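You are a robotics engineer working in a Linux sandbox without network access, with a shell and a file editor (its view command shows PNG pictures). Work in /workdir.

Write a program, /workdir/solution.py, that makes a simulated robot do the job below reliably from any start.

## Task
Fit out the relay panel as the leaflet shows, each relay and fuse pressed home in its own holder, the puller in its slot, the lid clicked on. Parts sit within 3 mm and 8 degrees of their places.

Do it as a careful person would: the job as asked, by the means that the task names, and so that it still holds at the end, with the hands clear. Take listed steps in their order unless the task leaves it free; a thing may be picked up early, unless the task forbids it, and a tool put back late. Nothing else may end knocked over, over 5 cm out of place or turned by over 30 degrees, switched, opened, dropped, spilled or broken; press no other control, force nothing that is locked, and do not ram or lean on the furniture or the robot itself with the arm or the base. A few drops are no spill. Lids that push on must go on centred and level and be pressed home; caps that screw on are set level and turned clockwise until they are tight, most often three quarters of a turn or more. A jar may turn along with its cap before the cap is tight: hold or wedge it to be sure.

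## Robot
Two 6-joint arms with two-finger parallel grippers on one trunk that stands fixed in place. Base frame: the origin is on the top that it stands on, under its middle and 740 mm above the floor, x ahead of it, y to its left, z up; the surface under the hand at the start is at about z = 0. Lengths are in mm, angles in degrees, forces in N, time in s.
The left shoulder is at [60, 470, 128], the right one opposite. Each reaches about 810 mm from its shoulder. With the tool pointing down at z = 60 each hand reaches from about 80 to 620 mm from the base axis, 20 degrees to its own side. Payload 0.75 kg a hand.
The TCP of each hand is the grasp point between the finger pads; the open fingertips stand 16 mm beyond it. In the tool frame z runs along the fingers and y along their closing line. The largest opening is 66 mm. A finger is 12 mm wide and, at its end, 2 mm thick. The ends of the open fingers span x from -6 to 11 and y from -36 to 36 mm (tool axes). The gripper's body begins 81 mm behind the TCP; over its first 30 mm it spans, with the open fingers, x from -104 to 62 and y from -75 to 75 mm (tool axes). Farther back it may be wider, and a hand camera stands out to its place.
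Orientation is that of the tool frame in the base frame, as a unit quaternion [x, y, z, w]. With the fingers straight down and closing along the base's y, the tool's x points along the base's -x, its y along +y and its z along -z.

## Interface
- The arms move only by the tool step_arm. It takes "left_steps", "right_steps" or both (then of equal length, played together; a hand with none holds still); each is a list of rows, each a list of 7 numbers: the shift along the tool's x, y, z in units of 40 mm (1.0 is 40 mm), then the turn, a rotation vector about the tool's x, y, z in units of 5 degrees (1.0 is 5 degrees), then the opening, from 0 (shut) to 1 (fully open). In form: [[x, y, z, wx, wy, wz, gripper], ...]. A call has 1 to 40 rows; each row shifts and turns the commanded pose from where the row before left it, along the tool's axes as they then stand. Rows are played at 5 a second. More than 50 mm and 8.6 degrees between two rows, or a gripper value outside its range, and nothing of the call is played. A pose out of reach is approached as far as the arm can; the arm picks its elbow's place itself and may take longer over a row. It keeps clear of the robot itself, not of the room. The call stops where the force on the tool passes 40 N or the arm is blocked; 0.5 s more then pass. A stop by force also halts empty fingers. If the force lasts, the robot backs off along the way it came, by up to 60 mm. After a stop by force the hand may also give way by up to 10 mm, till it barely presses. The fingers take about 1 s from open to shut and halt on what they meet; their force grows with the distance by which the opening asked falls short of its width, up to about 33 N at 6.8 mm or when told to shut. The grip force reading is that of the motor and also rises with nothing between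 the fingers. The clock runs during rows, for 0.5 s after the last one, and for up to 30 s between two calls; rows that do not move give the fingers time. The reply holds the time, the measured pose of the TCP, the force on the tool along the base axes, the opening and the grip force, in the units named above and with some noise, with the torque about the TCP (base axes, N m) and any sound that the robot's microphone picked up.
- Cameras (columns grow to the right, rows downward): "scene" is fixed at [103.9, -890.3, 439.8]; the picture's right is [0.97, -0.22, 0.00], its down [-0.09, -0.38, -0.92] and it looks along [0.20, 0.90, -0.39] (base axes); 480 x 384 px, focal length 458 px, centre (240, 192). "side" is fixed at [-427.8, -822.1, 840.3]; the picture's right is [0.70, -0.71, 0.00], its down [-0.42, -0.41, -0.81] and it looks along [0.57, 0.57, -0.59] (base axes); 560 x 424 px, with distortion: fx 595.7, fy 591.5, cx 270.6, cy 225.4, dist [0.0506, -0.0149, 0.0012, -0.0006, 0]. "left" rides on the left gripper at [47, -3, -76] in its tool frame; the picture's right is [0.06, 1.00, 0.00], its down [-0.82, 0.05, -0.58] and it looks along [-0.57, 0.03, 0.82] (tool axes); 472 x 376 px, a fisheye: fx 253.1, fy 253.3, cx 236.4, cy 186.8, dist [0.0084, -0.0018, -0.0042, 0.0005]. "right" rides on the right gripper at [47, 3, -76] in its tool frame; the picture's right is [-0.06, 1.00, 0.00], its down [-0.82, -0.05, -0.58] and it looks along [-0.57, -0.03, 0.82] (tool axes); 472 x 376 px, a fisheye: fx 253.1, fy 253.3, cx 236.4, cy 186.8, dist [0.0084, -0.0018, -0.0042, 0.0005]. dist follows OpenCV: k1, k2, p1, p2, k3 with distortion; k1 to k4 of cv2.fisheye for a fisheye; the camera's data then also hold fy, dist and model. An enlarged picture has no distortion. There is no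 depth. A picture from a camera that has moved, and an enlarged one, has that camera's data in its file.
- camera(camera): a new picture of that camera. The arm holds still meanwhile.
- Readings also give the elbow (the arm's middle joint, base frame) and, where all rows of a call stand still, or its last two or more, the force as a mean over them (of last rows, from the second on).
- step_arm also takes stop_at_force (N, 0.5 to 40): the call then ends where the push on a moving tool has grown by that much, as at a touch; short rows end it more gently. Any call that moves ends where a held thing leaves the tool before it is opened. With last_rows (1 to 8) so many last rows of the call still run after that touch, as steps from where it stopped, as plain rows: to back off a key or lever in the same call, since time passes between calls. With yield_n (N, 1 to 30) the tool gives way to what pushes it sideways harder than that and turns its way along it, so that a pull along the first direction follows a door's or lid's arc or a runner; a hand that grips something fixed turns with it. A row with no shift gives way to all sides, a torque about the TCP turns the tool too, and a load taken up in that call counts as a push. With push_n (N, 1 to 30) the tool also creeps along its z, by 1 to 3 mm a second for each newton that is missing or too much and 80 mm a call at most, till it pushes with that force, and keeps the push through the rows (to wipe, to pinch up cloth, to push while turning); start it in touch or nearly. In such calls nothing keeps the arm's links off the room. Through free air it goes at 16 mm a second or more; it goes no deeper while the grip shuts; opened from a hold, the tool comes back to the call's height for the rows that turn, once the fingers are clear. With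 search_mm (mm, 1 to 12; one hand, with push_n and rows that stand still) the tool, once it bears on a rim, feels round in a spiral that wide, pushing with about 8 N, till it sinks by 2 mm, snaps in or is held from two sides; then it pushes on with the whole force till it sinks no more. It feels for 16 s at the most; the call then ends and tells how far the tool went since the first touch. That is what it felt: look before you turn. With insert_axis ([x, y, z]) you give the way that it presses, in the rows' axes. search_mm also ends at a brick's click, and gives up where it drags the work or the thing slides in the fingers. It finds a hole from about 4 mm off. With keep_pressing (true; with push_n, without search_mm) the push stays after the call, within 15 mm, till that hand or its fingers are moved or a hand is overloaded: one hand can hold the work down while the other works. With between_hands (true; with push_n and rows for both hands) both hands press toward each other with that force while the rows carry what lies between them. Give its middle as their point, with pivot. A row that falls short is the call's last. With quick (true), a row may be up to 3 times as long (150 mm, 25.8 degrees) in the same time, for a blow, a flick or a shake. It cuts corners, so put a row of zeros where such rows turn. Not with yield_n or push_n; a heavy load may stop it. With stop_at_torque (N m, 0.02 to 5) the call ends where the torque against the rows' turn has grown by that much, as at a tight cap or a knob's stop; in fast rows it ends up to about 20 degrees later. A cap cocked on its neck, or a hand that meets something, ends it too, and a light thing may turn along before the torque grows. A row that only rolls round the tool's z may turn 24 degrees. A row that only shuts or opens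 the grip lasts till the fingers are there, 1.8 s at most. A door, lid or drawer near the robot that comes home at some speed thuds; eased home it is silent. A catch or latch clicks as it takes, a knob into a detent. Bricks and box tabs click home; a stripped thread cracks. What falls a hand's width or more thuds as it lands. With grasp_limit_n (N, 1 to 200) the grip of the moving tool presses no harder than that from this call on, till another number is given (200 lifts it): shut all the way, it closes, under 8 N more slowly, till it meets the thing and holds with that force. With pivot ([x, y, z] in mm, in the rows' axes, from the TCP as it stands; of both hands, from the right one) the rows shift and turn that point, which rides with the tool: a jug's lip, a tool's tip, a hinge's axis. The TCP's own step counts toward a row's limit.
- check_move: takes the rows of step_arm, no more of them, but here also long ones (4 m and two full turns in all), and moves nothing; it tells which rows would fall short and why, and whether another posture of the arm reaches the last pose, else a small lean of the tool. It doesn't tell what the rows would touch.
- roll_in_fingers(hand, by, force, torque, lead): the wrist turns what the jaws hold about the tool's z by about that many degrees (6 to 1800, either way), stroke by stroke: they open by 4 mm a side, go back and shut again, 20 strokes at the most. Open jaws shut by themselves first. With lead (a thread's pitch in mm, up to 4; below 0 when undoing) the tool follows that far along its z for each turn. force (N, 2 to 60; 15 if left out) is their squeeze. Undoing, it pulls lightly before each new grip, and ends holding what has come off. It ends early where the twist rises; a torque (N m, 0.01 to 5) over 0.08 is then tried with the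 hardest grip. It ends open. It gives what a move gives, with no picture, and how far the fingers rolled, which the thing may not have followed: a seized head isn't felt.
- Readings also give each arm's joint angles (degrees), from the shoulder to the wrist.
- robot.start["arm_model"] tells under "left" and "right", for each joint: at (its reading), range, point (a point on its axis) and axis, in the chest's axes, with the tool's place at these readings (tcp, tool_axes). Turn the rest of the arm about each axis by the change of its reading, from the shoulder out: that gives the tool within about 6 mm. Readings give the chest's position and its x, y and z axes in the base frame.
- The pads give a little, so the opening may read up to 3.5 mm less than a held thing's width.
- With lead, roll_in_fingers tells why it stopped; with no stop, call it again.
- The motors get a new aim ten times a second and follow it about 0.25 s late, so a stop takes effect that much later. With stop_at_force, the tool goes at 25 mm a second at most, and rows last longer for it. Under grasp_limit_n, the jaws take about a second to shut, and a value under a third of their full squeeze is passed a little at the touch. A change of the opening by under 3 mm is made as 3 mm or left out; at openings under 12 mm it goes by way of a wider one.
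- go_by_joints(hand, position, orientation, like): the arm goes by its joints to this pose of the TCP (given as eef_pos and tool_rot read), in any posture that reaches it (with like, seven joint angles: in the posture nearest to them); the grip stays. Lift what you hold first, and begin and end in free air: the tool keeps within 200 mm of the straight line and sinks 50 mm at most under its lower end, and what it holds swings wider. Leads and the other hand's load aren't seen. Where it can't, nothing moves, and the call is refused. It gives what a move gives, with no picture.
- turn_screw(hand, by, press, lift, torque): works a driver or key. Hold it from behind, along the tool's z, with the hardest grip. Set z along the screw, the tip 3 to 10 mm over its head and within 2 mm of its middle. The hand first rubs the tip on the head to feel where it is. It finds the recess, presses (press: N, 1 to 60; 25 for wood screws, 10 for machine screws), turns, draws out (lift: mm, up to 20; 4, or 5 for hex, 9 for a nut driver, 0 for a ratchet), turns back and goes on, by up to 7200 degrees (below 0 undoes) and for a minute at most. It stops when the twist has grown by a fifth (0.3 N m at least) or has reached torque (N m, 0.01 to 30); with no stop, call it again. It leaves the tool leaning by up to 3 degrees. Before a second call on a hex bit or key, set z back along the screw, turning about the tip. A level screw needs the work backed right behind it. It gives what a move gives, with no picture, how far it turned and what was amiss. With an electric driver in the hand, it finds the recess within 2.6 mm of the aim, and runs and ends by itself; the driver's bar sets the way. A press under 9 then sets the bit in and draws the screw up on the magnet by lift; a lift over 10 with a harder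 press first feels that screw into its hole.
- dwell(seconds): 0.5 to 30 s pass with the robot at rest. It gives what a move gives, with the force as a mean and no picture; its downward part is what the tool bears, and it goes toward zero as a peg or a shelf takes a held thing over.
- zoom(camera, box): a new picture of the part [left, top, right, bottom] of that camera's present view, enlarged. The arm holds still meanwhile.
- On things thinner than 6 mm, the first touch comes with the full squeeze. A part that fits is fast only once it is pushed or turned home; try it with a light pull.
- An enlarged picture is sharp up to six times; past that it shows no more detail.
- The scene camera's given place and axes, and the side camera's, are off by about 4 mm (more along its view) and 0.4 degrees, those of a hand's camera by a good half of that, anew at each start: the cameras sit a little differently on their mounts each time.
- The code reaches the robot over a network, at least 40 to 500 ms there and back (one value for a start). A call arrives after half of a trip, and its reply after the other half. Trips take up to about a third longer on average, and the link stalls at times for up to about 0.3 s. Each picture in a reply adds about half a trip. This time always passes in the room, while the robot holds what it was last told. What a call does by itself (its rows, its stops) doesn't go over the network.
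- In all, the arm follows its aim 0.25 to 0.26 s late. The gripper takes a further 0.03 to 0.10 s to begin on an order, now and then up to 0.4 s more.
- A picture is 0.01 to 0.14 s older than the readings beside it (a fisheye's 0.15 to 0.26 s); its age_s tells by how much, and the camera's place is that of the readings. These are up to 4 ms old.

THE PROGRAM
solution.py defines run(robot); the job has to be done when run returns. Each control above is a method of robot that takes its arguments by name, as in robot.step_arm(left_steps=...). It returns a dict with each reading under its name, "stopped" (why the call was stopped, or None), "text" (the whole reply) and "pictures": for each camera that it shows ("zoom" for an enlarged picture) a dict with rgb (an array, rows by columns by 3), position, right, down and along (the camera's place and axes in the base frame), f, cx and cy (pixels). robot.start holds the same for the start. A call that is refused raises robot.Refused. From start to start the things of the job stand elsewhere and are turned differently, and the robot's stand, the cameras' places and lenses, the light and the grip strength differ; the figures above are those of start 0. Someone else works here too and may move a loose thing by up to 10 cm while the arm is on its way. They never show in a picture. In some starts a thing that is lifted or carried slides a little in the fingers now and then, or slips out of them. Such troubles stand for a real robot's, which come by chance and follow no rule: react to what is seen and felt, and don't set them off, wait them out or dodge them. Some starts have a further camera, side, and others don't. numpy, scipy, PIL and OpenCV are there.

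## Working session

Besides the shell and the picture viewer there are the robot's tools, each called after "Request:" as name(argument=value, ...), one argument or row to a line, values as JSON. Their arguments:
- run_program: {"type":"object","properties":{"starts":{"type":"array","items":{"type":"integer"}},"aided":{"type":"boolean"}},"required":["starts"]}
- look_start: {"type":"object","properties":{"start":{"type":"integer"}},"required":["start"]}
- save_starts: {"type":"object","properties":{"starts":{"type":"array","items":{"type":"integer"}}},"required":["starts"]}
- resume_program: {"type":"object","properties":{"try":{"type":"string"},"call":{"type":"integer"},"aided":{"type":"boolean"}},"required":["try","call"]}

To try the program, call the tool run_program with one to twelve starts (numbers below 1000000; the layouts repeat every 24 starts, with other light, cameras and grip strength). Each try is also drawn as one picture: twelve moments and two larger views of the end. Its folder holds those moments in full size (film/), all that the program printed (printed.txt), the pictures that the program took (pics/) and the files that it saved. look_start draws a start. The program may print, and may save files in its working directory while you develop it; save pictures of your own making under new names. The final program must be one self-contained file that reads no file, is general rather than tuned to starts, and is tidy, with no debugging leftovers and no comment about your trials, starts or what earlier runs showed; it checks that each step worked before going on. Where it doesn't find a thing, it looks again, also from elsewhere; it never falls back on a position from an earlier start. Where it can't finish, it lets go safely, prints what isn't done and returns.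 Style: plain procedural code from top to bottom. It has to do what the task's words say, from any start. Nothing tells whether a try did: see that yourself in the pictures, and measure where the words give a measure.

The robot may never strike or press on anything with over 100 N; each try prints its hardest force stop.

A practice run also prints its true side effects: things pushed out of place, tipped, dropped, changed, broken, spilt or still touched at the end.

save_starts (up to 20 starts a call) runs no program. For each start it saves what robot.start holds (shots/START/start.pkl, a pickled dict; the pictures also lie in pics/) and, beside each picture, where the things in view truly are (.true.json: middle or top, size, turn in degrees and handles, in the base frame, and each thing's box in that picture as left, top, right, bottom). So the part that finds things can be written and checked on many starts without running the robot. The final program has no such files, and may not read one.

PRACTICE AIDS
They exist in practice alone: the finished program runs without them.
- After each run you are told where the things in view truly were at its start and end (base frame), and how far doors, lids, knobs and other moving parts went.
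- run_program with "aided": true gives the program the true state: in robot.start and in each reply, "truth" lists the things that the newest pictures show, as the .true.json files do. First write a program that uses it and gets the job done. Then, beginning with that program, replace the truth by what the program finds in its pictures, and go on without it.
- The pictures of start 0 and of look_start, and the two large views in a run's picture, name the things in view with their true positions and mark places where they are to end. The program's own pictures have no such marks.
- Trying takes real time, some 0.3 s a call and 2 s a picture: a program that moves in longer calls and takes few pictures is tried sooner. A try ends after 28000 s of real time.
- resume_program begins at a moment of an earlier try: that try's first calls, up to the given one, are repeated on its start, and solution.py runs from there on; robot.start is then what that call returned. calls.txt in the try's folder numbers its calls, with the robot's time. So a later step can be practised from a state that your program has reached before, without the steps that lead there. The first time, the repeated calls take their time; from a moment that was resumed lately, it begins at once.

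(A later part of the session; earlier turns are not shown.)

```bash
cd /workdir; sed -n 1330,1760p solution.py
```

```text
TABLE_VIEWS = ((120, 110), (130, 300), (300, 480), (330, 270), (470, 130), (540, 380))
MIDDLE_VIEWS = ((300, 40), (190, 20))
OUTER_VIEWS = ((230, 230), (230, 390), (400, 390), (430, 250))


def view_table(hand, spots):
    pictures = []
    for x, y in spots:
        if go_to_view(hand, np.array([x, y * SIDE[hand], 0.0]), 320) is not None:
            pictures.append(photo(hand))
    return pictures


def get_bearings():
    """Finds the panel, learns each arm's errors from it and maps the table; tells whether all that worked."""
    PANEL["pose"] = pose(np.eye(3), [295, 0, PANEL_HEIGHT])
    furnish()
    ROOM.update(racks=[], seated=[], unseen=[box(np.eye(4), (-100, -700, 0), (800, 700, 62))],
                leaflet=[box(pose(ry(np.radians(20)), [438, 0, 0]), (0, -430, -50), (250, 190, 310))])
    pictures = []
    for hand in HANDS:
        own, side = [], SIDE[hand]
        for yaw, tilt, distance, aside in PANEL_VIEWS:
            T = viewing(apply(PANEL["pose"], [0, aside * side, 0]), tool_turn(side * yaw, tilt), distance, (-0.57, 0, 0.82))
            if not travel(hand, T, rest=2, margin=15):
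                continue
            own.append(photo(hand))
            first = not PANEL["sights"]
            seen = sight_panel(own[-1], 150, range(-18, 19, 3), 21) if first else sight_panel(own[-1], 40)
            if seen is not None:
                if first:
                    x, y, _, _, _, turn = twist_of(camera_of(own[-1]) @ inv(seen))
                    PANEL["pose"] = twist([x, y, PANEL_HEIGHT, 0, 0, turn])
                calibrate()
        if sum(sight["hand"] == hand for sight in PANEL["sights"]) < 3:
            return False
        wide = view_table(hand, TABLE_VIEWS)
        for picture in wide:
            sight_panel(picture, 20, least=15)
        calibrate()
        furnish()
        ARM[hand]["tint"] = table_tint(own + wide)
        pictures += own + wide
    for spots in ((), MIDDLE_VIEWS + OUTER_VIEWS):
        pictures += [picture for hand in HANDS for picture in view_table(hand, spots)]
        draw_map(pictures)
        if find_leaflet() and find_racks():
            del ROOM["unseen"]
            spot_all()
            return True
    return False


def spot_all():
    for part in PARTS:
        set_pose(part, part["pose"])
        if part["kind"] == "lid":
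            spot_lid(part)
        elif part["kind"] == "puller" and part["pose"] is None and not part.get("taken"):
            spot_puller(part)
    spot_parts()


def survey():
    """Maps the table anew."""
    pictures = [picture for hand in HANDS for picture in view_table(hand, MIDDLE_VIEWS + TABLE_VIEWS)]
    if pictures:
        draw_map(pictures)
        find_racks()
        spot_all()


def colour_seen(views, kind, T):
    """Of the colours that such parts have, the one that this part shows."""
    colour = body_colour(views, kind, T)
    hue, saturation = hue_of(colour)
    names = sorted({colour_of(name) for name, its_kind, *_ in HOLDERS if its_kind == kind})
    if kind == "cube" and (saturation < 0.4 or colour.max() < 0.3):
        return "black" if colour.max() < 0.38 else "grey"
    if kind == "puller" or (kind == "mini" and saturation < 0.45):
        return "white"
    telling, hue = {"red": -4, "orange": 12, "yellow": 46}, body_hue(views, kind, T) or hue
    return min((name for name in names if name in HUES), key=lambda name: abs((hue - telling.get(name, HUES[name][0]) + 180) % 360 - 180))


def is_level(T):
    return np.abs(T[2, :3]).max() > 0.9998


def levelled(views, part, T):
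    """The pose made level, unless the part leans on something."""
    kind, middle = part["kind"], middle_of(part["kind"], T)
    if abs(T[2, 2]) > 0.8:
        return T
    on_edge = abs(T[2, 0]) > 0.7
    level = lying(kind, *middle[:2], floor_at(middle), np.degrees(np.arctan2(T[1, 2], T[0, 2])), on_edge)
    level = fit_part(views, kind, level, (2, 1.5, 1), (level, [0.3, 3, 3, 5, 0.1, 0.1] if on_edge else [3, 0.3, 3, 0.1, 5, 0.1]))
    propped = distances(apply(level, part_points(kind)), obstacles(part)).min() < 3
    return T if propped and (judge(views, kind, T) - judge(views, kind, level)) @ MERIT > 0.06 else level


def refit_upright(pictures, part):
    """The pose of the lid or the puller where it is thought to stand; None if it doesn't."""
    kind, views = part["kind"], [prepared(picture, part["colour"]) for picture in pictures]
    poses = []
    for shift in lattice([-5, 0, 5], [-5, 0, 5], [0]):
        start = shifted(part["pose"], shift)
        poses.append(fit_part(views, kind, start, (5, 4, 3, 2, 1.5, 1, 0.7), (start, [8, 8, 0.5, 0.1, 0.1, 5])))
    merits = [judge(views, kind, T) @ MERIT for T in poses]
    return poses[int(np.argmax(merits))] if max(merits) > 0.5 else None


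def recognise(pictures, part, thorough):
    """The kind, colour and pose of what lies at a part's place; None if nothing fits."""
    if part["kind"] in ("lid", "puller") and part["pose"] is not None and part["pose"][2, 2] > 0.9:
        T = refit_upright(pictures, part)
        return None if T is None else (part["kind"], part["colour"], T)
    colour, floor = part["colour"], float(floor_at(part["place"]))
    for _ in range(2):
        views, fits = [prepared(picture, colour) for picture in pictures], []
        for kind in sorted({part["kind"], "cube", "micro", "maxi", "mini"}, key=lambda k: (k != part["kind"], k)):
            place = recentred(views, kind, np.r_[part["place"][:2], floor + KINDS[kind]["body"][1] / 2])
            fits.append((*locate(views, kind, place, floor, thorough and kind == part["kind"]), kind))
            if fits[0][1] > 1.0:
                break
        T, merit, lead, kind = max(fits, key=lambda fit: fit[1] + 0.25 * (fit[3] == "puller"))
        supposed, colour = colour, colour_seen(views, kind, T)
        if colour == supposed:
            break
    doubt = 0.12 * (supposed == "white")
    merit, lead = merit + 0.25 * (kind == "puller") - doubt, lead - doubt / 2
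    if not (merit > 0.98 and lead > 0.07 or thorough and (merit > 1.0 or merit > 0.85 and lead > 0.02)):
        return None
    return kind, colour, levelled(views, dict(part, kind=kind) if kind != part["kind"] else part, T)


def look_at(part):
    """Looks closely at a part's place; notes and gives the part that lies there, which may be another."""
    place, pictures, rays, found = part["place"], [], [], None
    for count in range(3):
        slant = 35 if part["kind"] in ("lid", "puller") else 25 * min(count, 1)
        for hand in sorted(HANDS, key=lambda h: -SIDE[h] * place[1]):
            ray = go_to_view(hand, place, 205, rays, slant)
            if ray is not None:
                rays.append(ray)
                pictures.append(photo(hand, place, 110 if part["kind"] == "lid" else 90))
                break
        if count and pictures:
            found = recognise(pictures, part, count == 2)
            if found:
                break
    if found and any(box_distance(apply(inv(frame), middle_of(found[0], found[2])), half) < 3.5 for frame, half in ROOM["seated"]):
        found = None
    twins = [other for other in PARTS if found and (other["kind"], other["colour"]) == found[:2]]
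    set_pose(part, None)
    seen = min(twins, key=lambda other: (other is not part, other["pose"] is not None), default=None)
    if seen:
        middle = middle_of(found[0], found[2])
        for other in PARTS:
            if other["place"] is not None and np.linalg.norm((other["place"] - middle)[:2]) < 12:
                set_pose(other, None)
        set_pose(seen, found[2])
    if part["pose"] is None:
        MAP["wrong"].append((part["name"], place, 0.0))
    spot_parts()
    return seen


def suspects(name):
    """The parts whose places are worth a look: those of that name, then those that may have been mixed up with one."""
    for _ in range(2):
        spotted = [part for part in PARTS if part["name"] == name and part["place"] is not None]
        if spotted:
            yield max(spotted, key=lambda part: (part.get("taken", False), part["pose"] is not None))
    alike = cv2.GaussianBlur(np.float32(map_likeness(colour_of(name))), (0, 0), 3)
    unsure = [part for part in PARTS if part["place"] is not None and part["pose"] is None]
    for part in sorted(unsure, key=lambda part: -alike[cells_of(part["place"])])[:4]:
        if part["place"] is not None:
            yield part


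def find(name):
    """A loose part of that name with its pose freshly measured; None if there is none to be seen."""
    for turn in range(3):
        if turn:
            survey()
        for part in suspects(name):
            was_there = part["pose"] is not None
            seen = look_at(part)
            if seen and seen["name"] == name:
                return seen
            if was_there and not turn:
                break
    return None


# ---------------------------------------------------------------- choosing grips and places
# A part lies on its side, so it is taken with the tool leaning far over its head. Then it hangs
# blades down from a tool that leans the other way. If it doesn't lie right for that, it is moved first.

FINGERTIP = lattice([-1.8, 8.2], [0], [16])


def joint_cost(hand, T, rise):
    """Little if the joints are far from their ends at a pose and above it; infinite if they can't get there."""
    q = joints_for(hand, T)
    if not within_limits(q):
        return np.inf
    q = np.array([q, joints_for(hand, shifted(T, UP * rise))])
    spare = np.degrees(np.minimum(q - JOINT_LOW, JOINT_HIGH - q)).min(0)
    return float(np.exp((JOINT_RESERVE - spare) / 7).sum()) if np.all(spare > 0.6) else np.inf


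def room_cost(hand, T, opening, boxes):
    """Little if the hand has room at a pose, where its tips may touch what lies under them; infinite if not."""
    points, raised = hand_points(opening), shifted(T, 2 * UP)
    margins, q = 0.06 * (16 - points[:, 2]), joints_for(hand, raised)
    if not within_limits(q) or clearance(hand, q, boxes, points, margins) < 1.2:
        return np.inf
    return 1.5 * np.exp(-(distances(apply(raised, points), boxes) - margins).min() / 5) + 3 * np.exp(-foot_room(hand, q, points) / 5)


def allowed(hand, T, opening):
    """Whether the robot lets the hand come so near its own foot. It judges by the fingers as they stand."""
    if foot_room(hand, joints_for(hand, T), hand_points(opening)) > 16:
        return True
    if abs(ARM[hand]["width"] - opening) > 2:
        set_grip(hand, opening)
    start, above = ARM[hand]["q"], joints_for(hand, shifted(T, 110 * UP))
    if not np.all(np.isfinite(above)):
        return False
    poses = [ARM[hand]["command"]] + [forward(hand, start + (above - start) * share) for share in np.linspace(0.2, 1, 5)]
    poses.append(forward(hand, joints_for(hand, T)))
    rows = [row_between(A, B, ARM[hand]["grip"]) for A, B in zip(poses, poses[1:])]
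    return "robot's body" not in LINK["robot"].check_move(**{hand + "_steps": rows})["text"]


def grip_pose(kind, P, R, point):
    """The tool pose whose pads hold a point of a part, raised if the fingertips would be lower than the part."""
    T = pose(R, apply(P, point) - R @ PAD)
    lowest = apply(P, part_points(kind))[:, 2].min()
    return shifted(T, UP * max(0, lowest - 0.3 - apply(T, FINGERTIP)[:, 2].min()))


def grip_width(kind, in_hand):
    w, t, body = KINDS[kind]["body"]
    return (w, t, body + blade_block(kind)[2])[int(np.abs(in_hand[1, :3]).argmax())]


def corner_width(kind, in_hand):
    """The width over the corners of a part that lies askew between the fingers."""
    return max(grip_width(kind, in_hand), np.abs(in_hand[1, :3]) @ KINDS[kind]["body"])


def best_opening(hand, T, width, boxes):
    """The cost of taking or leaving a part at a pose, and how far to open for it."""
    if distances(apply(shifted(T, 2 * UP), hand_points(width - 3)[:2 * len(FINGER)]), boxes).min() < 1:
        return np.inf, width
    roomy = room_cost(hand, T, width + 10, boxes)
    return (roomy, width + 10) if roomy < np.inf else (room_cost(hand, T, width + 5.5, boxes) + 1, width + 5.5)


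def setting_cost(hand, kind, goal, in_hand, boxes):
    """The cost of setting a part home with a grip; more if a little slip would spoil it, or the other hand can't watch."""
    T, opening = shifted(goal, UP * max(KINDS[kind]["short"], 0)) @ inv(in_hand), grip_width(kind, in_hand) + 6
    cost = joint_cost(hand, T, 40) + 4 * max(0, SIDE[hand] * T[1, 2])
    if cost < np.inf:
        cost += room_cost(hand, T, opening, boxes)
    for pitch in (-6, -3, 3, 6) if cost < np.inf else ():
        slipped = T @ twist_about(PAD, [0, 0, 0, 0, pitch, 0])
        cost += 0.8 * (not within_limits(joints_for(hand, shifted(slipped, 30 * UP))))
        cost += 0.5 * (abs(pitch) == 6 and distances(apply(shifted(slipped, 2 * UP), hand_points(opening)), boxes).min() < 2)
    return cost


def direct_plans(kind, P, index, boxes):
    """The ways to take a part and set it home in one go, cheapest first: cost, hand, tool pose, opening, goal."""
    plans, upright = [], P[2, 2] > 0.9
    tilts = {0: 0, 15: 0.1, -15: 0.2, 27: 0.3, -27: 0.5, 38: 0.5, -38: 0.8} if upright else {38: 0, 44: 0.3, 33: 0.7, -48: 2, 27: 0.2, 25: 0.3, 23.5: 0.4}
    for axis in KINDS[kind]["axes"]:
        for yaw in ((90, 270), (0, 180))[axis]:
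            for tilt, dislike in tilts.items():
                R = P[:3, :3] @ tool_turn(yaw, tilt)
                if R[2, 2] > (-0.35 if P[2, 3] > 19 else -0.5) or abs(R[2, 1]) > 0.1:
                    continue
                T = grip_pose(kind, P, R, UP * KINDS[kind]["hold"])
                for hand in HANDS:
                    reach = joint_cost(hand, T, 45)
                    for goal in [holder_pose(index, k) for k in (0, 1)] if reach < np.inf else []:
                        setting = setting_cost(hand, kind, goal, inv(T) @ P, boxes)
                        if setting < np.inf:
                            taking, opening = best_opening(hand, T, KINDS[kind]["body"][axis], boxes)
                            plans.append((dislike + reach + setting + taking, hand, T, opening, goal))
    return sorted((plan for plan in plans if plan[0] < np.inf), key=lambda plan: plan[0])


def moving_grips(kind, P, boxes, skews=(0,)):
    """The ways to take a part just to move it, cheapest first: cost, hand, tool pose, opening."""
    size, grips = KINDS[kind]["body"], []
    top = apply(P, part_points(kind))[:, 2].max()
    for axis, sign, skew in [(a, sign, skew) for a in range(3) for sign in (1, -1) for skew in skews if abs(P[2, a]) < 0.62]:
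        y = rz(np.radians(skew)) @ P[:3, axis] * sign
        z = (y[2] * y - UP) / np.sqrt(1 - y[2] ** 2)
        middle = UP * (size[2] - blade_block(kind)[2] * (axis == 2)) / 2
        along = np.cross(y, z) @ P[:3, :3]
        for tilt in (0, 15, -15, 30, -30, 42, -42, -50, -56):
            R = np.stack([np.cross(y, z), y, z], 1) @ ry(np.radians(tilt))
            for hand in HANDS:
                for slide, lift in ((0, 0), (0, 2), (0.2, 0), (-0.2, 0), (0, 5), (0.2, 3), (-0.2, 3), (0, 9)):
                    T = shifted(grip_pose(kind, P, R, middle + slide * along * size), lift * UP)
                    reach = joint_cost(hand, T, 30)
                    if reach == np.inf:
                        break
                    taking, opening = best_opening(hand, T, corner_width(kind, inv(T) @ P), boxes)
                    if taking < np.inf and apply(T, FINGERTIP)[:, 2].min() < top - 3:
                        dislike = abs(tilt) / 50 + 3 * (axis == 2) + 3 * abs(slide) + lift / 5 + abs(skew) / 8
                        grips.append((reach + taking + dislike, hand, T, opening))
                        break
    return sorted(grips, key=lambda grip: grip[0])


def put_pose(kind, S, in_hand):
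    """The tool pose that lays a part down, or lets it fall a very little; None if the fingers are in the way."""
    T = S @ inv(in_hand)
    sunk = max(0, floor_at(middle_of(kind, S)) - 0.3 - apply(T, FINGERTIP)[:, 2].min())
    return shifted(T, UP * sunk) if sunk < 3.5 and T[2, 2] < -0.5 else None


def resting_spots(part, boxes):
    """Free places on the table. A large fuse may also lie on a rack, where the tool can lean farther over it."""
    spots = lattice(np.arange(90, 480, 12), np.arange(-480, 481, 12), [0])
    radius = KINDS[part["kind"]]["blob"]
    spots = spots[distances(spots + 8 * UP, boxes) > radius + 25]
    unmarked = cv2.distanceTransform(np.uint8(MAP["edges"] < 0.5), cv2.DIST_L2, 3) * CELL
    clear = unmarked[cells_of(spots)] > radius + 16
    spots = spots[clear] if clear.sum() > 100 else spots
    taken = [other["place"] for other in PARTS if other is not part and other["place"] is not None]
    for frame, half in ROOM["racks"] if part["kind"] == "maxi" else []:
        tops = apply(frame, lattice(np.arange(-18, -3, 2), np.linspace(-1, 1, 40) * (half[1] - 28), half[2:]))
        spots = np.concatenate([spots, tops[np.linalg.norm(tops[:, None] - taken, axis=2).min(1) > 60]])
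    return spots


def resting_plan(part, index, grips, boxes):
    """The best of the grips (cost, hand, pose in the hand, ...) and a free place from which the part can go home."""
    kind, here, spots = part["kind"], part["place"], resting_spots(part, boxes)
    plans, makeshifts = [], []
    for x, y, floor in spots[CHANCE.integers(len(spots), size=4000)]:
        S = lying(kind, x, y, floor, CHANCE.uniform(0, 360), kind in ("cube", "micro", "puller") and CHANCE.random() < 0.5)
        if kind == "puller" and CHANCE.random() < 0.5:
            S = pose(rz(CHANCE.uniform(0, 2 * np.pi)), [x, y, 0])
        puts = []
        for grip in grips:
            for side in (S, S @ pose(rz(np.pi), 0)):
                T = put_pose(kind, side, grip[2])
                if T is not None and np.linalg.norm(T[:2, 3] - shoulder(grip[1])[:2]) > 220:
                    turned = np.degrees(np.arccos(np.clip(side[2, :3] @ part["pose"][2, :3], -1, 1)))
                    puts.append((grip[0] + joint_cost(grip[1], T, 30) + turned / 60 + np.hypot(x - here[0], y - here[1]) / 400, grip, T, side))
        for cost, grip, T, side in sorted(puts, key=lambda put: put[0])[:2]:
            cost += room_cost(grip[1], T, grip_width(kind, grip[2]) + 10, boxes) if cost < np.inf else 0
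            if cost < np.inf:
                onward = direct_plans(kind, side, index, boxes)
                if onward:
                    plans.append((cost + 2 * onward[0][0] + floor / 17, grip, T, side))
                makeshifts.append((cost + min(joint_cost(other_than(grip[1]), T, 30), 3) + abs(y) / 40, grip, T, side))
                break
        if len(plans) >= 30:
            break
    return min(plans or makeshifts, key=lambda plan: plan[0], default=None)


def fingertip_poses(spot, hands, boxes, onward=0.0, across=(0, 0, 0)):
    """The poses that put shut fingertips on a spot and let them go on by a shift, best first: hand, pose, point of touch.
    The tips' long side is best laid across the given direction."""
    corners, choices = lattice([-1.8, 8.2], [-2, 2], [16]), []
    for hand in hands:
        for yaw, tilt, lean in lattice(range(0, 360, 15), [0, 10, -10, 20, -20, 30, -30, 40, -40, 46, -48, -56], [0, 15, -15]):
            R = PANEL["pose"][:3, :3] @ tool_turn(yaw, tilt, lean)
            point = corners[corners @ R[2] < (corners @ R[2]).min() + 0.1].mean(0)
            T = pose(R, spot - R @ point)
            cost = joint_cost(hand, T, 35) + abs(tilt) / 30 + abs(lean) / 12 + min(yaw % 90, -yaw % 90) / 60
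            cost += 0.5 * hands.index(hand) + 1.5 * abs(R[:, 0] @ across)
            if cost < np.inf:
                choices.append((cost + np.abs(joints_for(hand, T) - ARM[hand]["q"]).max() / 4, hand, T, point))
    for _, hand, T, point in sorted(choices, key=lambda choice: choice[0]):
        if all(room_cost(hand, shifted(T, onward * share), 0, boxes) < np.inf for share in (0, 0.5, 1)) and allowed(hand, T, 0):
            yield hand, T, point


# ---------------------------------------------------------------- taking and leaving

def hover_over(hand, T):
    """The lowest pose over a working pose at which the opened hand is clear of everything, or as clear as it gets."""
    boxes, points, hover, best = obstacles(), hand_points(66), shifted(T, 25 * UP), -np.inf
    for height in (25, 35, 45, 60, 80, 110):
        q = joints_for(hand, shifted(T, height * UP))
        if best > 18 or not within_limits(q):
            break
        room = clearance(hand, q, boxes, points)
        if room > best + 1.5:
            hover, best = shifted(T, height * UP), room
    return hover


def lift_off(hand, T):
    """Takes the hand straight up from a working pose."""
    here, hover = tool_at(hand), hover_over(hand, T)
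    follow(hand, line_path(hand, here, shifted(here, 9 * UP), 4) + line_path(hand, shifted(here, 9 * UP), hover), rest=0)


def ease_off(hand):
    """Takes the load off a hand that bears on something."""
    for _ in range(8):
        if ARM[hand]["force"][2] < 3.5:
            break
        play(hand, [shifted(ARM[hand]["command"], UP * np.clip(ARM[hand]["force"][2] / 8, 0.6, 3))])
    return not bearing(hand)


def holding(hand, part):
    return ARM[hand]["width"] > min(grip_width(part["kind"], part["in_hand"]), KINDS[part["kind"]]["body"][2]) - 4


def still_there(hand, part):
    """A last look from over the part, since it may have been moved while the hand was on its way."""
    kind, P = part["kind"], part["pose"]
    view = prepared(photo(hand, part["place"], 90), part["colour"])
    T = fit_part([view], kind, P, (2, 1.5, 1), (P, [0.7, 0.7, 0.7, 1, 1, 1]))
    merit = judge([view], kind, T) @ MERIT
    doubted, part["doubted"] = part.get("doubted"), part["place"]
    return merit > (0.35 if kind == "lid" else 0.6) or (doubted is not None and np.linalg.norm(doubted - part["place"]) < 3)
```

```bash
cd /workdir; sed -n 1760,2160p solution.py
```

```text
    return merit > (0.35 if kind == "lid" else 0.6) or (doubted is not None and np.linalg.norm(doubted - part["place"]) < 3)


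def take(hand, part, T, opening):
    """Picks the part up; tells whether the hand holds it."""
    kind, P = part["kind"], part["pose"]
    ARM[hand]["grip"] = opening / 66
    if not travel(hand, hover_over(hand, T), rest=2) or not still_there(hand, part):
        return False
    over = apply(P, part_points(kind))[:, 2].max() - apply(T, FINGERTIP)[:, 2].min()
    slope = -T[2, 1] * T[:3, 1] * [1, 1, 0]
    if miss(hand, T, PAD)[2] > over + 14:
        go_line(hand, shifted(T, (UP + slope) * (over + 9)), 8)
    arrived = creep(hand, shifted(T, slope * over), PAD, over + 2, 1.0)
    for share in (0.66, 0.33) if np.linalg.norm(slope) > 0.05 else ():
        arrived = arrived and creep(hand, shifted(T, slope * over * share), PAD, over * share, 1.5)
    if arrived and not creep(hand, T, PAD, 0.4, 2.0):
        arrived = miss(hand, T, PAD)[2] < min(3.5, over - 2) and ease_off(hand)
    part["in_hand"] = shifted(inv(T) @ P, -(miss(hand, T, PAD) @ T[:3, :3]) * [1, 0, 1])
    if arrived:
        set_grip(hand, 0)
    held = arrived and holding(hand, part) and ARM[hand]["width"] < corner_width(kind, part["in_hand"]) + 2
    if not held:
        set_grip(hand, opening)
    lift_off(hand, T)
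    if held and holding(hand, part):
        wipe(part)
        part.update(doubted=None, taken=True)
        return True
    if held:
        print(f"The {part['name']} slipped as it was lifted.")
    return False


def put(hand, part, T):
    """Lays the held part down at a tool pose and lets it go; tells whether it got there."""
    kind = part["kind"]
    hover = hover_over(hand, T)
    if not (travel(hand, shifted(hover, 8 * UP), part) and go_line(hand, shifted(T, 6 * UP), 10) and holding(hand, part)):
        return False
    creep(hand, T, PAD, 0, 3.0)
    ease_off(hand)
    set_pose(part, shifted(T, miss(hand, T, PAD) * [1, 1, 0]) @ part["in_hand"])
    set_grip(hand, corner_width(kind, part["in_hand"]) + 10)
    lift_off(hand, T)
    return True


def letting_down(hand, part):
    """A tool pose that brings a part, however askew it is held, as low as it gets over a free place."""
    boxes, choices = obstacles(part), []
    held = apply(part["in_hand"], part_points(part["kind"]))
    spots = resting_spots(part, boxes)
    for spot in spots[CHANCE.integers(len(spots), size=600)]:
        R = tool_turn(CHANCE.uniform(0, 360), CHANCE.uniform(-55, 55))
        middle, lowest = R @ held.mean(0), (np.r_[held, FINGERTIP] @ R[2]).min()
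        T = pose(R, spot - [*middle[:2], lowest])
        cost = joint_cost(hand, T, 30) + (middle[2] - lowest) / 2 + spot[2]
        if cost < np.inf:
            choices.append((cost + room_cost(hand, T, ARM[hand]["width"] + 10, boxes), len(choices), T))
    return min(choices)[2]


def empty_hand(hand):
    """Lowers the hand till it touches what is under it, lets go there and comes back up."""
    here = tool_at(hand)
    go_line(hand, shifted(here, -UP * apply(here, FINGERTIP)[:, 2].min()), 5, free=False, stop_at_force=10)
    set_grip(hand, ARM[hand]["width"] + 10)
    go_line(hand, shifted(here, 30 * UP), 5)


def put_aside(hand, part, index):
    """Gets rid of a part that is still in the hand; unless it is laid down neatly, its place is forgotten."""
    for _ in range(3):
        if not holding(hand, part):
            break
        if part["kind"] == "lid":
            plan = (0, None, part["pose"] @ inv(part["in_hand"]))
        else:
            plan = resting_plan(part, index, [(0, hand, part["in_hand"])], obstacles(part))
        if plan and put(hand, part, plan[2]):
            return
        if part["kind"] != "lid" and put(hand, part, letting_down(hand, part)):
            part["pose"] = None
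            return
    if holding(hand, part):
        empty_hand(hand)
    else:
        print(f"The {part['name']} slipped from the fingers.")
    set_pose(part, None)
    survey()


def move(part, index, skews=(0,)):
    """Lays a part where it can be taken to its holder from; tells whether there was a grip for that."""
    kind, P, boxes = part["kind"], part["pose"], obstacles(part)
    choices = moving_grips(kind, P, boxes, skews)[:60]
    for most in (6, 20):
        grips = []
        for cost, hand, T, opening in choices:
            if sum(grip[1] == hand for grip in grips) < most and allowed(hand, T, opening):
                grips.append((cost + CHANCE.uniform(0, part.get("failures", 0)), hand, inv(T) @ P, T, opening))
        plan = resting_plan(part, index, grips, boxes) if grips else None
        if plan is not None:
            break
    else:
        return False
    _, (_, hand, _, T, opening), _, S = plan
    if not take(hand, part, T, opening):
        part["failures"] = part.get("failures", 0) + 1
        return True
    laid = put_pose(kind, S, part["in_hand"])
    if not put(hand, part, plan[2] if laid is None else laid):
        put_aside(hand, part, index)
    return True


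def drag(part):
    """Draws a part that no grip can reach toward the open under shut fingertips; tells whether there was a way.
    One that stands on its head is left alone, since the fingertips would wedge between its blades."""
    kind, boxes = part["kind"], obstacles(part)
    points, upward = apply(part["pose"], part_points(kind)) + 2 * UP, np.abs(part["pose"][2, :3])
    top = part["place"] + UP * KINDS[kind]["body"][upward.argmax()] / 2 / upward.max()
    ways = []
    for heading in np.radians(np.arange(0, 360, 10)) if part["pose"][2, 2] > -0.7 else []:
        shift = 45 * rz(heading)[:, 0]
        room = np.array([distances(points + shift * share, boxes).min() for share in np.arange(28) / 9])
        room *= np.minimum.accumulate(room) > min(room[0], 5) - 0.5
        if room[9:].max() > 10:
            ways.append((min(room[9], 35) - np.linalg.norm((top + shift)[:2] - [260, 250 * np.sign(top[1])]) / 4
                         - 3 * np.argmax(room[9:] > 10), shift))
    for _, shift in sorted(ways, key=lambda way: -way[0]):
        for hand, T, point in fingertip_poses(top, HANDS, boxes, shift):
            ARM[hand]["grip"] = 0.0
            if travel(hand, shifted(T, 32 * UP)) and go_line(hand, shifted(T, 10 * UP), 8):
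                creep(hand, T, point, 2, 1.0)
                pressed = shifted(T, -5 * UP)
                follow(hand, line_path(hand, tool_at(hand), pressed, 2) + line_path(hand, pressed, shifted(pressed, shift), 3), free=False)
                lift_off(hand, shifted(T, shift))
                part.update(pose=None, place=part["place"] + 0.8 * shift)
                return True
    return False


# ---------------------------------------------------------------- setting a part into its holder

def watch(hand, target, working):
    """Puts the hand's camera where it sees aslant under the other hand, which is to take the working poses."""
    other, points, choices = other_than(hand), hand_points(66), []
    boxes = obstacles(more=[b for T in working for b in arm_boxes(other, joints_for(other, T))])
    leaning = np.arctan2(*-working[0][1::-1, 2])
    ARM[hand]["grip"] = 1.0
    for heading in np.radians(np.arange(0, 360, 15)):
        off = np.degrees(np.arccos(np.cos(heading - leaning))) if working[0][2, 2] > -0.98 else 125
        for rise, distance in lattice([28, 36, 46], [190, 240, 300], [0])[:, :2] if off > 70 else []:
            ray = rz(heading) @ ry(-np.radians(rise))[:, 0]
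            for yaw, tilt in lattice(np.degrees(heading) + np.array([0, 150, 180, 210]), [-25, -10, 50], [0])[:, :2]:
                T = pose(tool_turn(yaw, tilt), 0)
                T[:3, 3] = target + ray * distance - T[:3, :3] @ LENS
                seen = apply(inv(T @ ARM[hand]["mount"]), target)
                q = joints_for(hand, T)
                if abs(seen[0]) < 0.55 * seen[2] and -0.6 * seen[2] < seen[1] < 0.5 * seen[2] and within_limits(q, JOINT_RESERVE + 2):
                    cost = 0.4 * abs(off - 125) + 0.6 * rise + 0.12 * distance + 0.1 * np.degrees(np.abs(q - ARM[hand]["q"])).max()
                    choices.append((cost, len(choices), T, q))
    around = target + lattice([-16, 16], [-16, 16], [-20, 20])
    for _, _, T, q in sorted(choices)[:200]:
        if (not behind_fingers(apply(inv(T), around), LENS, 66).any() and clearance(hand, q, boxes, points) > 30
                and travel(hand, T, rest=2, beside=True)):
            return True
    go_home(hand)
    return False


def view_on_panel(hand, target, span, colour):
    """A close view whose camera is placed by the panel's marks around the target."""
    picture = photo(hand, target, span)
    view = prepared(picture, colour, on_table=False)
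    C = fine_panel(picture, inv(PANEL["pose"]) @ view["camera"], (2.5, 1.5), (0.6, 0.05), 3)[0]
    return dict(view, camera=PANEL["pose"] @ C)


def inspect(hand, part, watched):
    """Measures how the part sits in the hand; gives how well that agrees, and the error of the hand's reckoned pose."""
    kind = part["kind"]
    target = middle_of(kind, tool_at(hand) @ part["in_hand"])
    views = [view_on_panel(h, target, span, part["colour"]) for h, span in ((hand, 100), (other_than(hand), 90))[:1 + watched]]
    tool = views[0]["camera"] @ inv(ARM[hand]["mount"])
    views[0]["free"][:] = 1
    for view in views:
        view.update(holder=tool, opening=ARM[hand]["width"])
    along_fingers = np.abs(part["in_hand"][1, :3])
    spread = np.r_[2.0 - 1.3 * along_fingers, 0.8 + 4 * along_fingers]
    poses, merits = [], []
    for slips in (lattice([0], [0, 4, -4, 8, -8, 14, -14], [0]), lattice([-4, 0, 4], np.arange(-28, 29, 8), [-4, 0, 4])):
        for x, pitch, z in slips:
            start = tool @ twist_about(PAD, [x, 0, z, 0, pitch, 0]) @ part["in_hand"]
            poses.append(fit_part(views, kind, start, (3, 2, 1.5, 1, 0.7), (start, spread)))
            merits.append(judge(views, kind, poses[-1]) @ [1, 0.3, 0.5, 0])
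        if max(merits) > 0.8:
            break
    part["in_hand"] = inv(tool) @ poses[int(np.argmax(merits))]
    return max(merits), tool @ inv(tool_at(hand))


def push_down(hand, T, point, least, step, most):
    """Lowers a point of the tool, and presses harder by steps once it bears on something, up to a force.
    Ends sooner if it stands so high over its place or a part is heard to go home; gives that height."""
    gained, presses = 0.0, 0
    for _ in range(45):
        before, force = miss(hand, T, point)[2], ARM[hand]["force"][2]
        if before < least or force > most or presses * step > most + 3 or went_home():
            break
        if force < 4:
            moved = nudge(hand, T, point, 1.0, slack=0.15)
        else:
            moved = nudge(hand, T, point, gained, pressing(hand, ARM[hand]["q"], point, step), slack=0.3)
        gained = np.clip(before - miss(hand, T, point)[2], 0, 1.5)
        presses += force >= 4 and gained < 1
        if not moved:
            break
    return miss(hand, T, point)[2]


def went_home():
    """Whether a part was heard to go home, and not to come out again."""
    return [sound for sound in ["pop"] + LINK["heard"] if sound in ("snap", "click", "pop")][-1] != "pop"


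def work_in(hand, part, goal):
    """Feels the part into its holder and pushes it most of the way; tells whether it seems to have gone in."""
    size = KINDS[part["kind"]]
    T, tip = goal @ inv(part["in_hand"]), apply(part["in_hand"], -size["blades"][3] * UP)
    LINK["heard"] = []
    go_line(hand, shifted(T, UP * (size["way"] + 8)), 3)
    if not creep(hand, T, tip, size["way"] + 3, size["aim"], 2.0):
        return False
    height = push_down(hand, T, tip, size["way"] - 2.2, 3, size["probe"])
    if height < size["way"] - 2.2:
        height = push_down(hand, T, tip, size["short"], 3, size["push"])
    relax(hand)
    return went_home() or height < size["held"]


def stands_in(hand, part, goal, watched):
    """Whether a small fuse, which turns easily in the grip, is seen to stand upright in its slots."""
    _, error = inspect(hand, part, watched)
    off = twist_of(inv(goal) @ error @ tool_at(hand) @ part["in_hand"])
    return went_home() or bool(np.all(np.abs(off) < [2.0, 2.0, 4.2, 14, 6, 6]))


def let_go(hand, part, T):
    """Opens as wide as the neighbours allow and takes the hand off without brushing the part."""
    width, here, boxes = grip_width(part["kind"], part["in_hand"]), tool_at(hand), obstacles(part)
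    set_grip(hand, width + next((by for by in (14, 10) if room_cost(hand, shifted(here, UP), width + by + 3, boxes) < np.inf), 6))
    if abs(miss(hand, here, PAD) @ here[:3, 1]) > 1.5:
        go_line(hand, here, free=False)
    go_home(other_than(hand))
    lift_off(hand, T)


def set_in(hand, part, goal):
    """Takes the held part to its holder and works it in; tells whether it is left there."""
    kind, way, other = part["kind"], KINDS[part["kind"]]["way"], other_than(hand)
    above = shifted(goal @ inv(part["in_hand"]), UP * (way + 12))
    if not (any(holding(hand, part) and travel(hand, shifted(above, by * UP), part) for by in (26, 17, 8))
            and go_line(hand, above, 8, rest=2) and holding(hand, part)):
        return False
    framed = above
    watched = watch(other, middle_of(kind, above @ part["in_hand"]), [above, shifted(above, -UP * (way + 12))])
    for aside in ((0, 0), (0, 0), (0, 0.6), (0, -0.6), (0.9, 0), (-0.9, 0)):
        if not holding(hand, part):
            break
        merit, error = inspect(hand, part, watched)
        aim = inv(error) @ goal @ twist([*aside, 0, 0, 0, 0])
        T = aim @ inv(part["in_hand"])
        lowest = shifted(T, UP * (max(KINDS[kind]["short"], 0) + 1))
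        if merit < 0.35 or room_cost(hand, lowest, grip_width(kind, part["in_hand"]) + 6, obstacles(part)) == np.inf:
            break
        above = shifted(T, UP * (way + 12))
        if np.linalg.norm(turn_of(inv(framed) @ above)) > 6:
            framed = above
            watched = watch(other, middle_of(kind, above @ part["in_hand"]), [above, T, tool_at(hand)])
        if work_in(hand, part, aim) and (kind != "mini" or went_home() or stands_in(hand, part, goal, watched)):
            set_pose(part, goal)
            let_go(hand, part, T)
            return True
        go_line(hand, above, 5, rest=2)
    go_home(other)
    lift_off(hand, tool_at(hand))
    return False


def press_home(part, hands):
    """Presses on the part's head with shut fingertips; tells whether it went home."""
    size, P = KINDS[part["kind"]], part["pose"]
    poses = fingertip_poses(apply(P, UP * size["body"][2]), hands, obstacles(part), across=P[:3, 0] * (size["body"][1] < 6))
    for most, (hand, T, point) in zip((size["push"], 36, 42), poses):
        ARM[hand]["grip"] = 0.0
        if not (travel(hand, shifted(T, 32 * UP)) and go_line(hand, shifted(T, 12 * UP), 8)):
            continue
        creep(hand, T, point, 6, 0.8)
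        height = push_down(hand, T, point, -2, 6, most)
        lift_off(hand, T)
        if went_home() or (most > 30 and abs(height) < 1.3):
            return True
        if height < -2 or height > size["way"]:
            break
    return False


# ---------------------------------------------------------------- the job

PATIENCE = 9000


def make_room(part):
    """Looks at the part's neighbours, or else moves the nearest one away; tells whether anything changed."""
    if not moving_grips(part["kind"], part["pose"], obstacles(loose=False)):
        return False
    near = [other for other in PARTS if other is not part and other["kind"] not in ("lid", "puller")
            and other["place"] is not None and np.linalg.norm(other["place"] - part["place"]) < 75]
    for other in sorted(near, key=lambda o: (o["pose"] is not None, np.linalg.norm(o["place"] - part["place"]))):
        if other["pose"] is None:
            look_at(other)
            return True
        holder = [k for k, (name, *_) in enumerate(HOLDERS) if name == other["name"] and k not in PANEL["filled"]]
        if look_at(other) is other and move(other, holder[0]):
            return True
    return False


def work_free(part, index):
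    """Drags a part that no square grip reaches, or takes it askew, by turns; tells whether there was a way."""
    part["dragged"] = not part.get("dragged") and drag(part)
    return part["dragged"] or move(part, index, (11, -11, 22, -22)) or drag(part)


def fit(name, index):
    """Brings a part of that name home to a holder (the lid has no index); tells whether it sits there."""
    for _ in range(16):
        part = find(name) if LINK["clock"] < PATIENCE else None
        if part is None:
            return False
        kind = part["kind"]
        if part.get("failures", 0) % 6 == 5 and kind not in ("lid", "puller") and drag(part):
            part["failures"] += 1
            continue
        plans = direct_plans(kind, part["pose"], index, obstacles(part)) if is_level(part["pose"]) else []
        plans.sort(key=lambda plan: plan[0] + CHANCE.uniform(0, part.get("failures", 0)))
        plan = next((plan for plan in plans[:6] if allowed(*plan[1:4])), None)
        if plan is None or (plan[0] > 3.5 or part.get("failures", 0) % 3 == 2) and kind not in ("lid", "puller") and not part.get("staged"):
            part["staged"] = True
            if kind != "lid" and (move(part, index) or plan is None and (make_room(part) or work_free(part, index))):
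                continue
            if plan is None:
                return False
        _, hand, T, opening, goal = plan
        if take(hand, part, T, opening):
            if not set_in(hand, part, goal):
                put_aside(hand, part, index)
            elif kind == "puller" or went_home() or press_home(part, [hand, other_than(hand)]):
                PARTS[:] = [other for other in PARTS if other is not part]
                ROOM["seated"] += part_boxes(part)[:1]
                PANEL["filled"][index] = True
                return True
        part.update(failures=part.get("failures", 0) + 1, staged=False)
    return False


def try_to_fit(name, index):
    """One turn for a holder or the lid. If it breaks off, the hands are emptied and lifted."""
    try:
        if not fit(name, index):
            print(f"The {name} is left for now.")
    except (LINK["robot"].Refused, ValueError, IndexError, cv2.error) as error:
        print(f"The {name} is left for now: {error}")
        for hand in HANDS:
            if ARM[hand]["grip"] == 0 and ARM[hand]["width"] > 3:
                empty_hand(hand)
            go_line(hand, shifted(tool_at(hand), 30 * UP), 5)


def run(robot):
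    wake_arms(robot)
    draw_panel()
    PARTS[:] = [dict(name=name, kind=kind, colour=colour_of(name), place=None, pose=None)
                for name, kind, *_ in HOLDERS + [("lid", "lid")]]
    if not get_bearings():
        print("Nothing is done: the panel, the racks or the leaflet could not be made out.")
        return
    # Each holder has two turns in the leaflet's order; one that is still empty has a last one before the lid.
    order = list(range(len(HOLDERS)))
    for index in sorted(2 * order) + order:
        if index not in PANEL["filled"]:
            try_to_fit(HOLDERS[index][0], index)
    for _ in range(2):
        if [part["name"] for part in PARTS] == ["lid"]:
            try_to_fit("lid", None)
    for hand in HANDS:
        go_home(hand)
    print("Not done: " + ", ".join(part["name"] for part in PARTS) if PARTS else "The panel is fitted out and closed.")
```

```bash
cd /workdir; ls runs/041_start105 runs/041_start105/pics | head -20; ls runs/041_start105/pics | wc -l; awk '{print substr($0,1,110)}' runs/041_start105/calls.txt | grep -n "zoom\|camera" | awk -F'[ :]+' '{print}' | sed -n 190,420p | cut -c1-120
```

```text
runs/041_start105:
calls.txt
film
film.png
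pics
printed.txt
solution.py

runs/041_start105/pics:
000_left.json
000_left.png
000_right.json
000_right.png
000_scene.json
000_scene.png
000_side.json
000_side.png
006_right.json
006_right.png
008_right.json
788
1260:1260 1808.1 s zoom
1262:1262 1811.8 s zoom
1265:1265 1822.8 s zoom
1267:1267 1825.2 s zoom
1269:1269 1828.2 s zoom
1271:1271 1830.6 s zoom
1273:1273 1835.8 s zoom
1276:1276 1847.2 s camera
1278:1278 1849.4 s camera
1280:1280 1851.5 s camera
1282:1282 1854.0 s camera
1284:1284 1857.3 s camera
1286:1286 1860.1 s camera
1288:1288 1863.4 s camera
1290:1290 1867.9 s camera
1293:1293 1877.1 s camera
1295:1295 1879.2 s camera
1297:1297 1881.3 s camera
1299:1299 1883.9 s camera
1301:1301 1887.8 s camera
1303:1303 1890.6 s camera
1305:1305 1893.3 s camera
1307:1307 1897.9 s camera
1310:1310 1912.0 s zoom
1312:1312 1914.4 s zoom
1314:1314 1919.8 s zoom
1316:1316 1927.2 s zoom
1318:1318 1929.9 s zoom
1320:1320 1933.9 s zoom
1322:1322 1941.0 s zoom
1324:1324 1943.5 s zoom
1326:1326 1948.1 s zoom
1329:1329 1960.3 s zoom
1331:1331 1966.7 s zoom
1333:1333 1970.9 s zoom
1336:1336 1981.5 s zoom
1338:1338 1984.7 s zoom
1340:1340 1989.2 s zoom
1342:1342 1997.3 s zoom
1344:1344 2000.1 s zoom
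1346:1346 2003.8 s zoom
1348:1348 2008.6 s camera
1350:1350 2010.7 s camera
1352:1352 2012.9 s camera
1354:1354 2015.4 s camera
1356:1356 2018.3 s camera
1358:1358 2021.1 s camera
1360:1360 2024.4 s camera
1362:1362 2029.0 s camera
1365:1365 2038.1 s camera
1367:1367 2040.2 s camera
1369:1369 2042.3 s camera
1371:1371 2044.9 s camera
1373:1373 2048.8 s camera
1375:1375 2051.5 s camera
1377:1377 2054.2 s camera
1379:1379 2058.8 s camera
1382:1382 2072.2 s zoom
1384:1384 2074.6 s zoom
1386:1386 2078.8 s zoom
1389:1389 2088.2 s zoom
1391:1391 2090.5 s zoom
1393:1393 2095.4 s zoom
1395:1395 2103.8 s zoom
1397:1397 2110.8 s zoom
1399:1399 2117.0 s zoom
1402:1402 2133.1 s camera
1404:1404 2135.2 s camera
1406:1406 2137.3 s camera
1408:1408 2139.9 s camera
1410:1410 2143.2 s camera
1412:1412 2146.1 s camera
1414:1414 2149.4 s camera
1416:1416 2154.0 s camera
1419:1419 2163.1 s camera
1421:1421 2165.3 s camera
1423:1423 2167.5 s camera
1425:1425 2170.0 s camera
1427:1427 2173.9 s camera
1429:1429 2176.7 s camera
1431:1431 2179.4 s camera
1433:1433 2184.0 s camera
1436:1436 2198.4 s zoom
1438:1438 2200.7 s zoom
1440:1440 2204.7 s zoom
1442:1442 2212.8 s zoom
1444:1444 2215.1 s zoom
1446:1446 2219.7 s zoom
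1448:1448 2227.9 s zoom
1450:1450 2230.6 s zoom
1452:1452 2233.8 s zoom
1455:1455 2246.1 s zoom
1457:1457 2248.4 s zoom
1459:1459 2260.8 s zoom
1478:1478 2287.0 s zoom
1480:1480 2289.3 s zoom
1482:1482 2294.6 s zoom
1500:1500 2322.1 s zoom
1501:1501 2322.3 s zoom
1530:1530 2352.4 s zoom
1532:1532 2354.8 s zoom
1541:1541 2363.3 s zoom
1561:1561 2389.4 s zoom
1563:1563 2392.5 s zoom
1565:1565 2397.6 s zoom
1581:1581 2423.1 s zoom
1582:1582 2423.3 s zoom
1614:1614 2459.7 s zoom
1616:1616 2462.1 s zoom
1621:1621 2472.8 s zoom
1646:1646 2497.6 s zoom
1648:1648 2499.9 s zoom
1650:1650 2504.9 s zoom
1669:1669 2533.8 s zoom
1670:1670 2534.0 s zoom
1693:1693 2552.1 s zoom
1694:1694 2552.2 s zoom
1696:1696 2554.1 s zoom
1697:1697 2554.3 s zoom
1725:1725 2585.2 s zoom
1727:1727 2588.4 s zoom
1729:1729 2601.2 s zoom
1747:1747 2626.4 s zoom
1749:1749 2628.8 s zoom
1751:1751 2635.7 s zoom
1774:1774 2666.1 s zoom
1775:1775 2666.3 s zoom
1789:1789 2677.8 s zoom
1790:1790 2677.9 s zoom
1807:1807 2700.4 s zoom
1809:1809 2703.6 s zoom
1811:1811 2713.2 s zoom
1829:1829 2734.8 s zoom
1831:1831 2737.1 s zoom
1833:1833 2742.2 s zoom
1854:1854 2772.4 s zoom
1855:1855 2772.6 s zoom
1880:1880 2799.7 s zoom
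1882:1882 2802.0 s zoom
1884:1884 2807.9 s zoom
1899:1899 2830.4 s zoom
1900:1900 2830.6 s zoom
1931:1931 2865.9 s zoom
1933:1933 2870.7 s zoom
1935:1935 2877.4 s zoom
1937:1937 2885.7 s zoom
1939:1939 2888.3 s zoom
1941:1941 2893.2 s zoom
1944:1944 2906.8 s zoom
1946:1946 2910.8 s zoom
1948:1948 2915.7 s zoom
1950:1950 2925.1 s camera
1952:1952 2927.2 s camera
1954:1954 2929.3 s camera
1956:1956 2932.1 s camera
1958:1958 2935.0 s camera
1960:1960 2937.7 s camera
1962:1962 2940.5 s camera
1964:1964 2945.0 s camera
1967:1967 2954.1 s camera
1969:1969 2956.2 s camera
1971:1971 2958.4 s camera
1973:1973 2960.9 s camera
1975:1975 2964.9 s camera
1977:1977 2967.6 s camera
1979:1979 2970.3 s camera
1981:1981 2975.0 s camera
1983:1983 2984.6 s zoom
1985:1985 2987.3 s zoom
1987:1987 2991.5 s zoom
1989:1989 3000.7 s zoom
1991:1991 3004.7 s zoom
1993:1993 3012.1 s zoom
1996:1996 3024.6 s zoom
1998:1998 3027.0 s zoom
2000:2000 3030.7 s zoom
2002:2002 3038.7 s camera
2004:2004 3040.9 s camera
2006:2006 3043.0 s camera
2008:2008 3045.5 s camera
2010:2010 3048.5 s camera
2012:2012 3051.2 s camera
2014:2014 3054.5 s camera
2016:2016 3059.1 s camera
2019:2019 3068.2 s camera
2021:2021 3070.3 s camera
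2023:2023 3072.4 s camera
2025:2025 3075.0 s camera
2027:2027 3079.0 s camera
2029:2029 3081.8 s camera
2031:2031 3084.5 s camera
2033:2033 3089.1 s camera
2035:2035 3097.2 s zoom
2037:2037 3100.3 s zoom
2039:2039 3105.3 s zoom
2041:2041 3112.2 s zoom
2043:2043 3114.9 s zoom
2045:2045 3119.8 s zoom
2048:2048 3133.3 s zoom
2050:2050 3135.7 s zoom
2052:2052 3139.9 s zoom
```

```bash
cd /workdir/dev; ls; cat devlog.py; cat build.py
```

```text
a1.py
a2.py
a3.py
a4.py
a5.py
a6.py
a7.py
b1.py
b2.py
b3.py
b4.py
b5.py
b6.py
b7.py
b8.py
b9.py
ba.pkl
ba.py
ba2.py
base.py
build.py
cam.py
col.py
cs.pkl
d1.py
d2.py
devlog.py
dv.py
e1.py
e10.py
e11.py
e12.py
e13.py
e14.py
e2.py
e20.py
e21.py
e22.py
e23.py
e24.py
e25.py
e26.py
e3.py
e30.py
e4.py
e5.py
e6.py
e7.py
e8.py
e9.py
ed.py
fake.py
final_a.py
fk.py
fk21.py
foot.pkl
kin.py
lg.py
lg2.py
lg3.py
lib.py
lid0.pkl
m1.py
m10.py
m11.py
m11b.py
m12.py
m13.py
m14.py
m15.py
m16.py
m17.py
m18.py
m2.py
m3.py
m4.py
m5.py
m6.py
m7.py
m8.py
m9.py
maps.pkl
n1.py
n2.py
n3.py
n4.py
n5.py
n6.py
n7.py
o1.py
o10.py
o11.py
o2.py
o3.py
o4.py
o5.py
o6.py
o7.py
o8.py
o9.py
p2.py
q1.py
q10.py
q11.py
q12.py
q13.py
q14.py
q15.py
q16.py
q17.py
q18.py
q19.py
q2.py
q20.py
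q21.py
q22.py
q23.py
q24.py
q25.py
q26.py
q3.py
q4.py
q5.py
q6.py
q7.py
q8.py
q9.py
r1.py
reg0.pkl
reg0.py
sm.py
src
src_ctx10a
src_ctx10b
src_ctx11a
src_ctx11b
src_ctx5
src_ctx6
src_ctx7
src_ctx9
st.pkl
stiff.py
t1.py
t1s.py
t2.py
t3.py
t3a.py
t4.py
t5.py
t6.py
t7.py
t8.py
t9.py
tr.sh
w1.py
w2.py
w3.py
w4.py
w5.py
why.py

import pickle, time, os, traceback
np.set_printoptions(precision=1, suppress=True, linewidth=200)
LIMIT = 5200
class Late(BaseException): pass
class Proxy:
    def __init__(s, robot):
        s.r = robot; s.start = robot.start; s.Refused = robot.Refused; s.log = []; s.n = 0; s.clock = 0; s.t0 = time.time()
    def __getattr__(s, name):
        f = getattr(s.r, name)
        def call(**kw):
            s.n += 1
            if time.time() - s.t0 > LIMIT: raise Late()
            r = f(**kw)
            s.log.append(dict(n=s.n, name=name, kw=kw, r={k: v for k, v in r.items() if k != 'pictures'}))
            s.last = r; s.clock = r.get('clock', s.clock)
            if r.get('stopped') or 'out of reach' in r['text']: say('STOP', list(kw)[0], r.get('stopped'), r['text'][:150].replace('\n',' '))
            for l in r['text'].split('\n'):
                if 'sound' in l or 'heard' in l: say('SOUND', l)
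            return r
        return call
KEEP = []
def say(*a):
    r = LINK['robot']; open('trace.txt', 'a').write(' '.join([f'{r.n}/{r.clock:.0f}'] + [f'{x:.2f}' if isinstance(x, (float, np.floating)) else str(x) for x in a]) + '\n')
def keep(name, **kw):
    for p in kw.get('pics', []) + ([kw['pic']] if 'pic' in kw else []):
        if 'jpg' not in p: p['jpg'] = cv2.imencode('.jpg', p['rgb'], [1, 95])[1]
    slim = lambda p: {k: v for k, v in p.items() if k != 'rgb'}
    if 'pics' in kw: kw['pics'] = [slim(p) for p in kw['pics']]
    if 'pic' in kw: kw['pic'] = slim(kw['pic'])
    with open('keep.pkl', 'ab') as f: pickle.dump(dict(name=name, n=LINK['robot'].n, **kw), f)
def state(): return pickle.loads(pickle.dumps(dict(ARM=ARM, PANEL={k: v for k, v in PANEL.items() if k not in ('marks', 'whole', 'sights')}, ROOM=ROOM, PARTS=PARTS, MAP={k: v.astype(np.float16) if k in ('colours', 'edges') else v for k, v in MAP.items()})))
def mark(index):
    say('=====', index, HOLDERS[index][0] if index is not None else 'lid'); keep('mark', index=index, st=state())
def restore(st):
    draw_panel()
    for k, v in st.items():
        if k == 'PARTS': PARTS[:] = v
        else: globals()[k].update({a: b.astype(np.float32) if getattr(b, 'dtype', 0) == np.float16 else b for a, b in v.items()})
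def kept(folder):
    with open(folder + '/keep.pkl', 'rb') as f:
        while True:
            try: yield pickle.load(f)
            except EOFError: return
def resume_at(robot, folder, index):
    LINK.update(robot=robot, heard=[]); restore([k for k in kept('/workdir/runs/' + folder) if k['name'] == 'mark' and k['index'] == index][0]['st']); note(robot.start)
    for h in HANDS: resync(h)
real_run = run
def run(robot):
    p = Proxy(robot); t = time.time(); c = time.process_time()
    try: globals().get('main', real_run)(p)
    except Late: print('late')
    except Exception: print(traceback.format_exc()[-100:]); say('CRASH', traceback.format_exc()[-900:])
    finally:
        pickle.dump(dict(log=p.log), open('log.pkl', 'wb'))
        print('calls', p.n, 'clock', round(p.clock), 'real', round(time.time() - t), 'cpu', round(time.process_time() - c))
import sys,glob,os
d=os.path.dirname(os.path.abspath(__file__))
src=''.join(open(f).read() for f in sorted(glob.glob(d+'/src/*.py')))
clean=''.join(l for l in src.splitlines(True) if not l.rstrip().endswith('# dev'))
open(d+'/lib.py','w').write(clean)
if len(sys.argv)>1:
    open(d+'/../solution.py','w').write(clean if sys.argv[1]=='final' else src+''.join(open(d+'/'+f).read() for f in sys.argv[1:]))
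```

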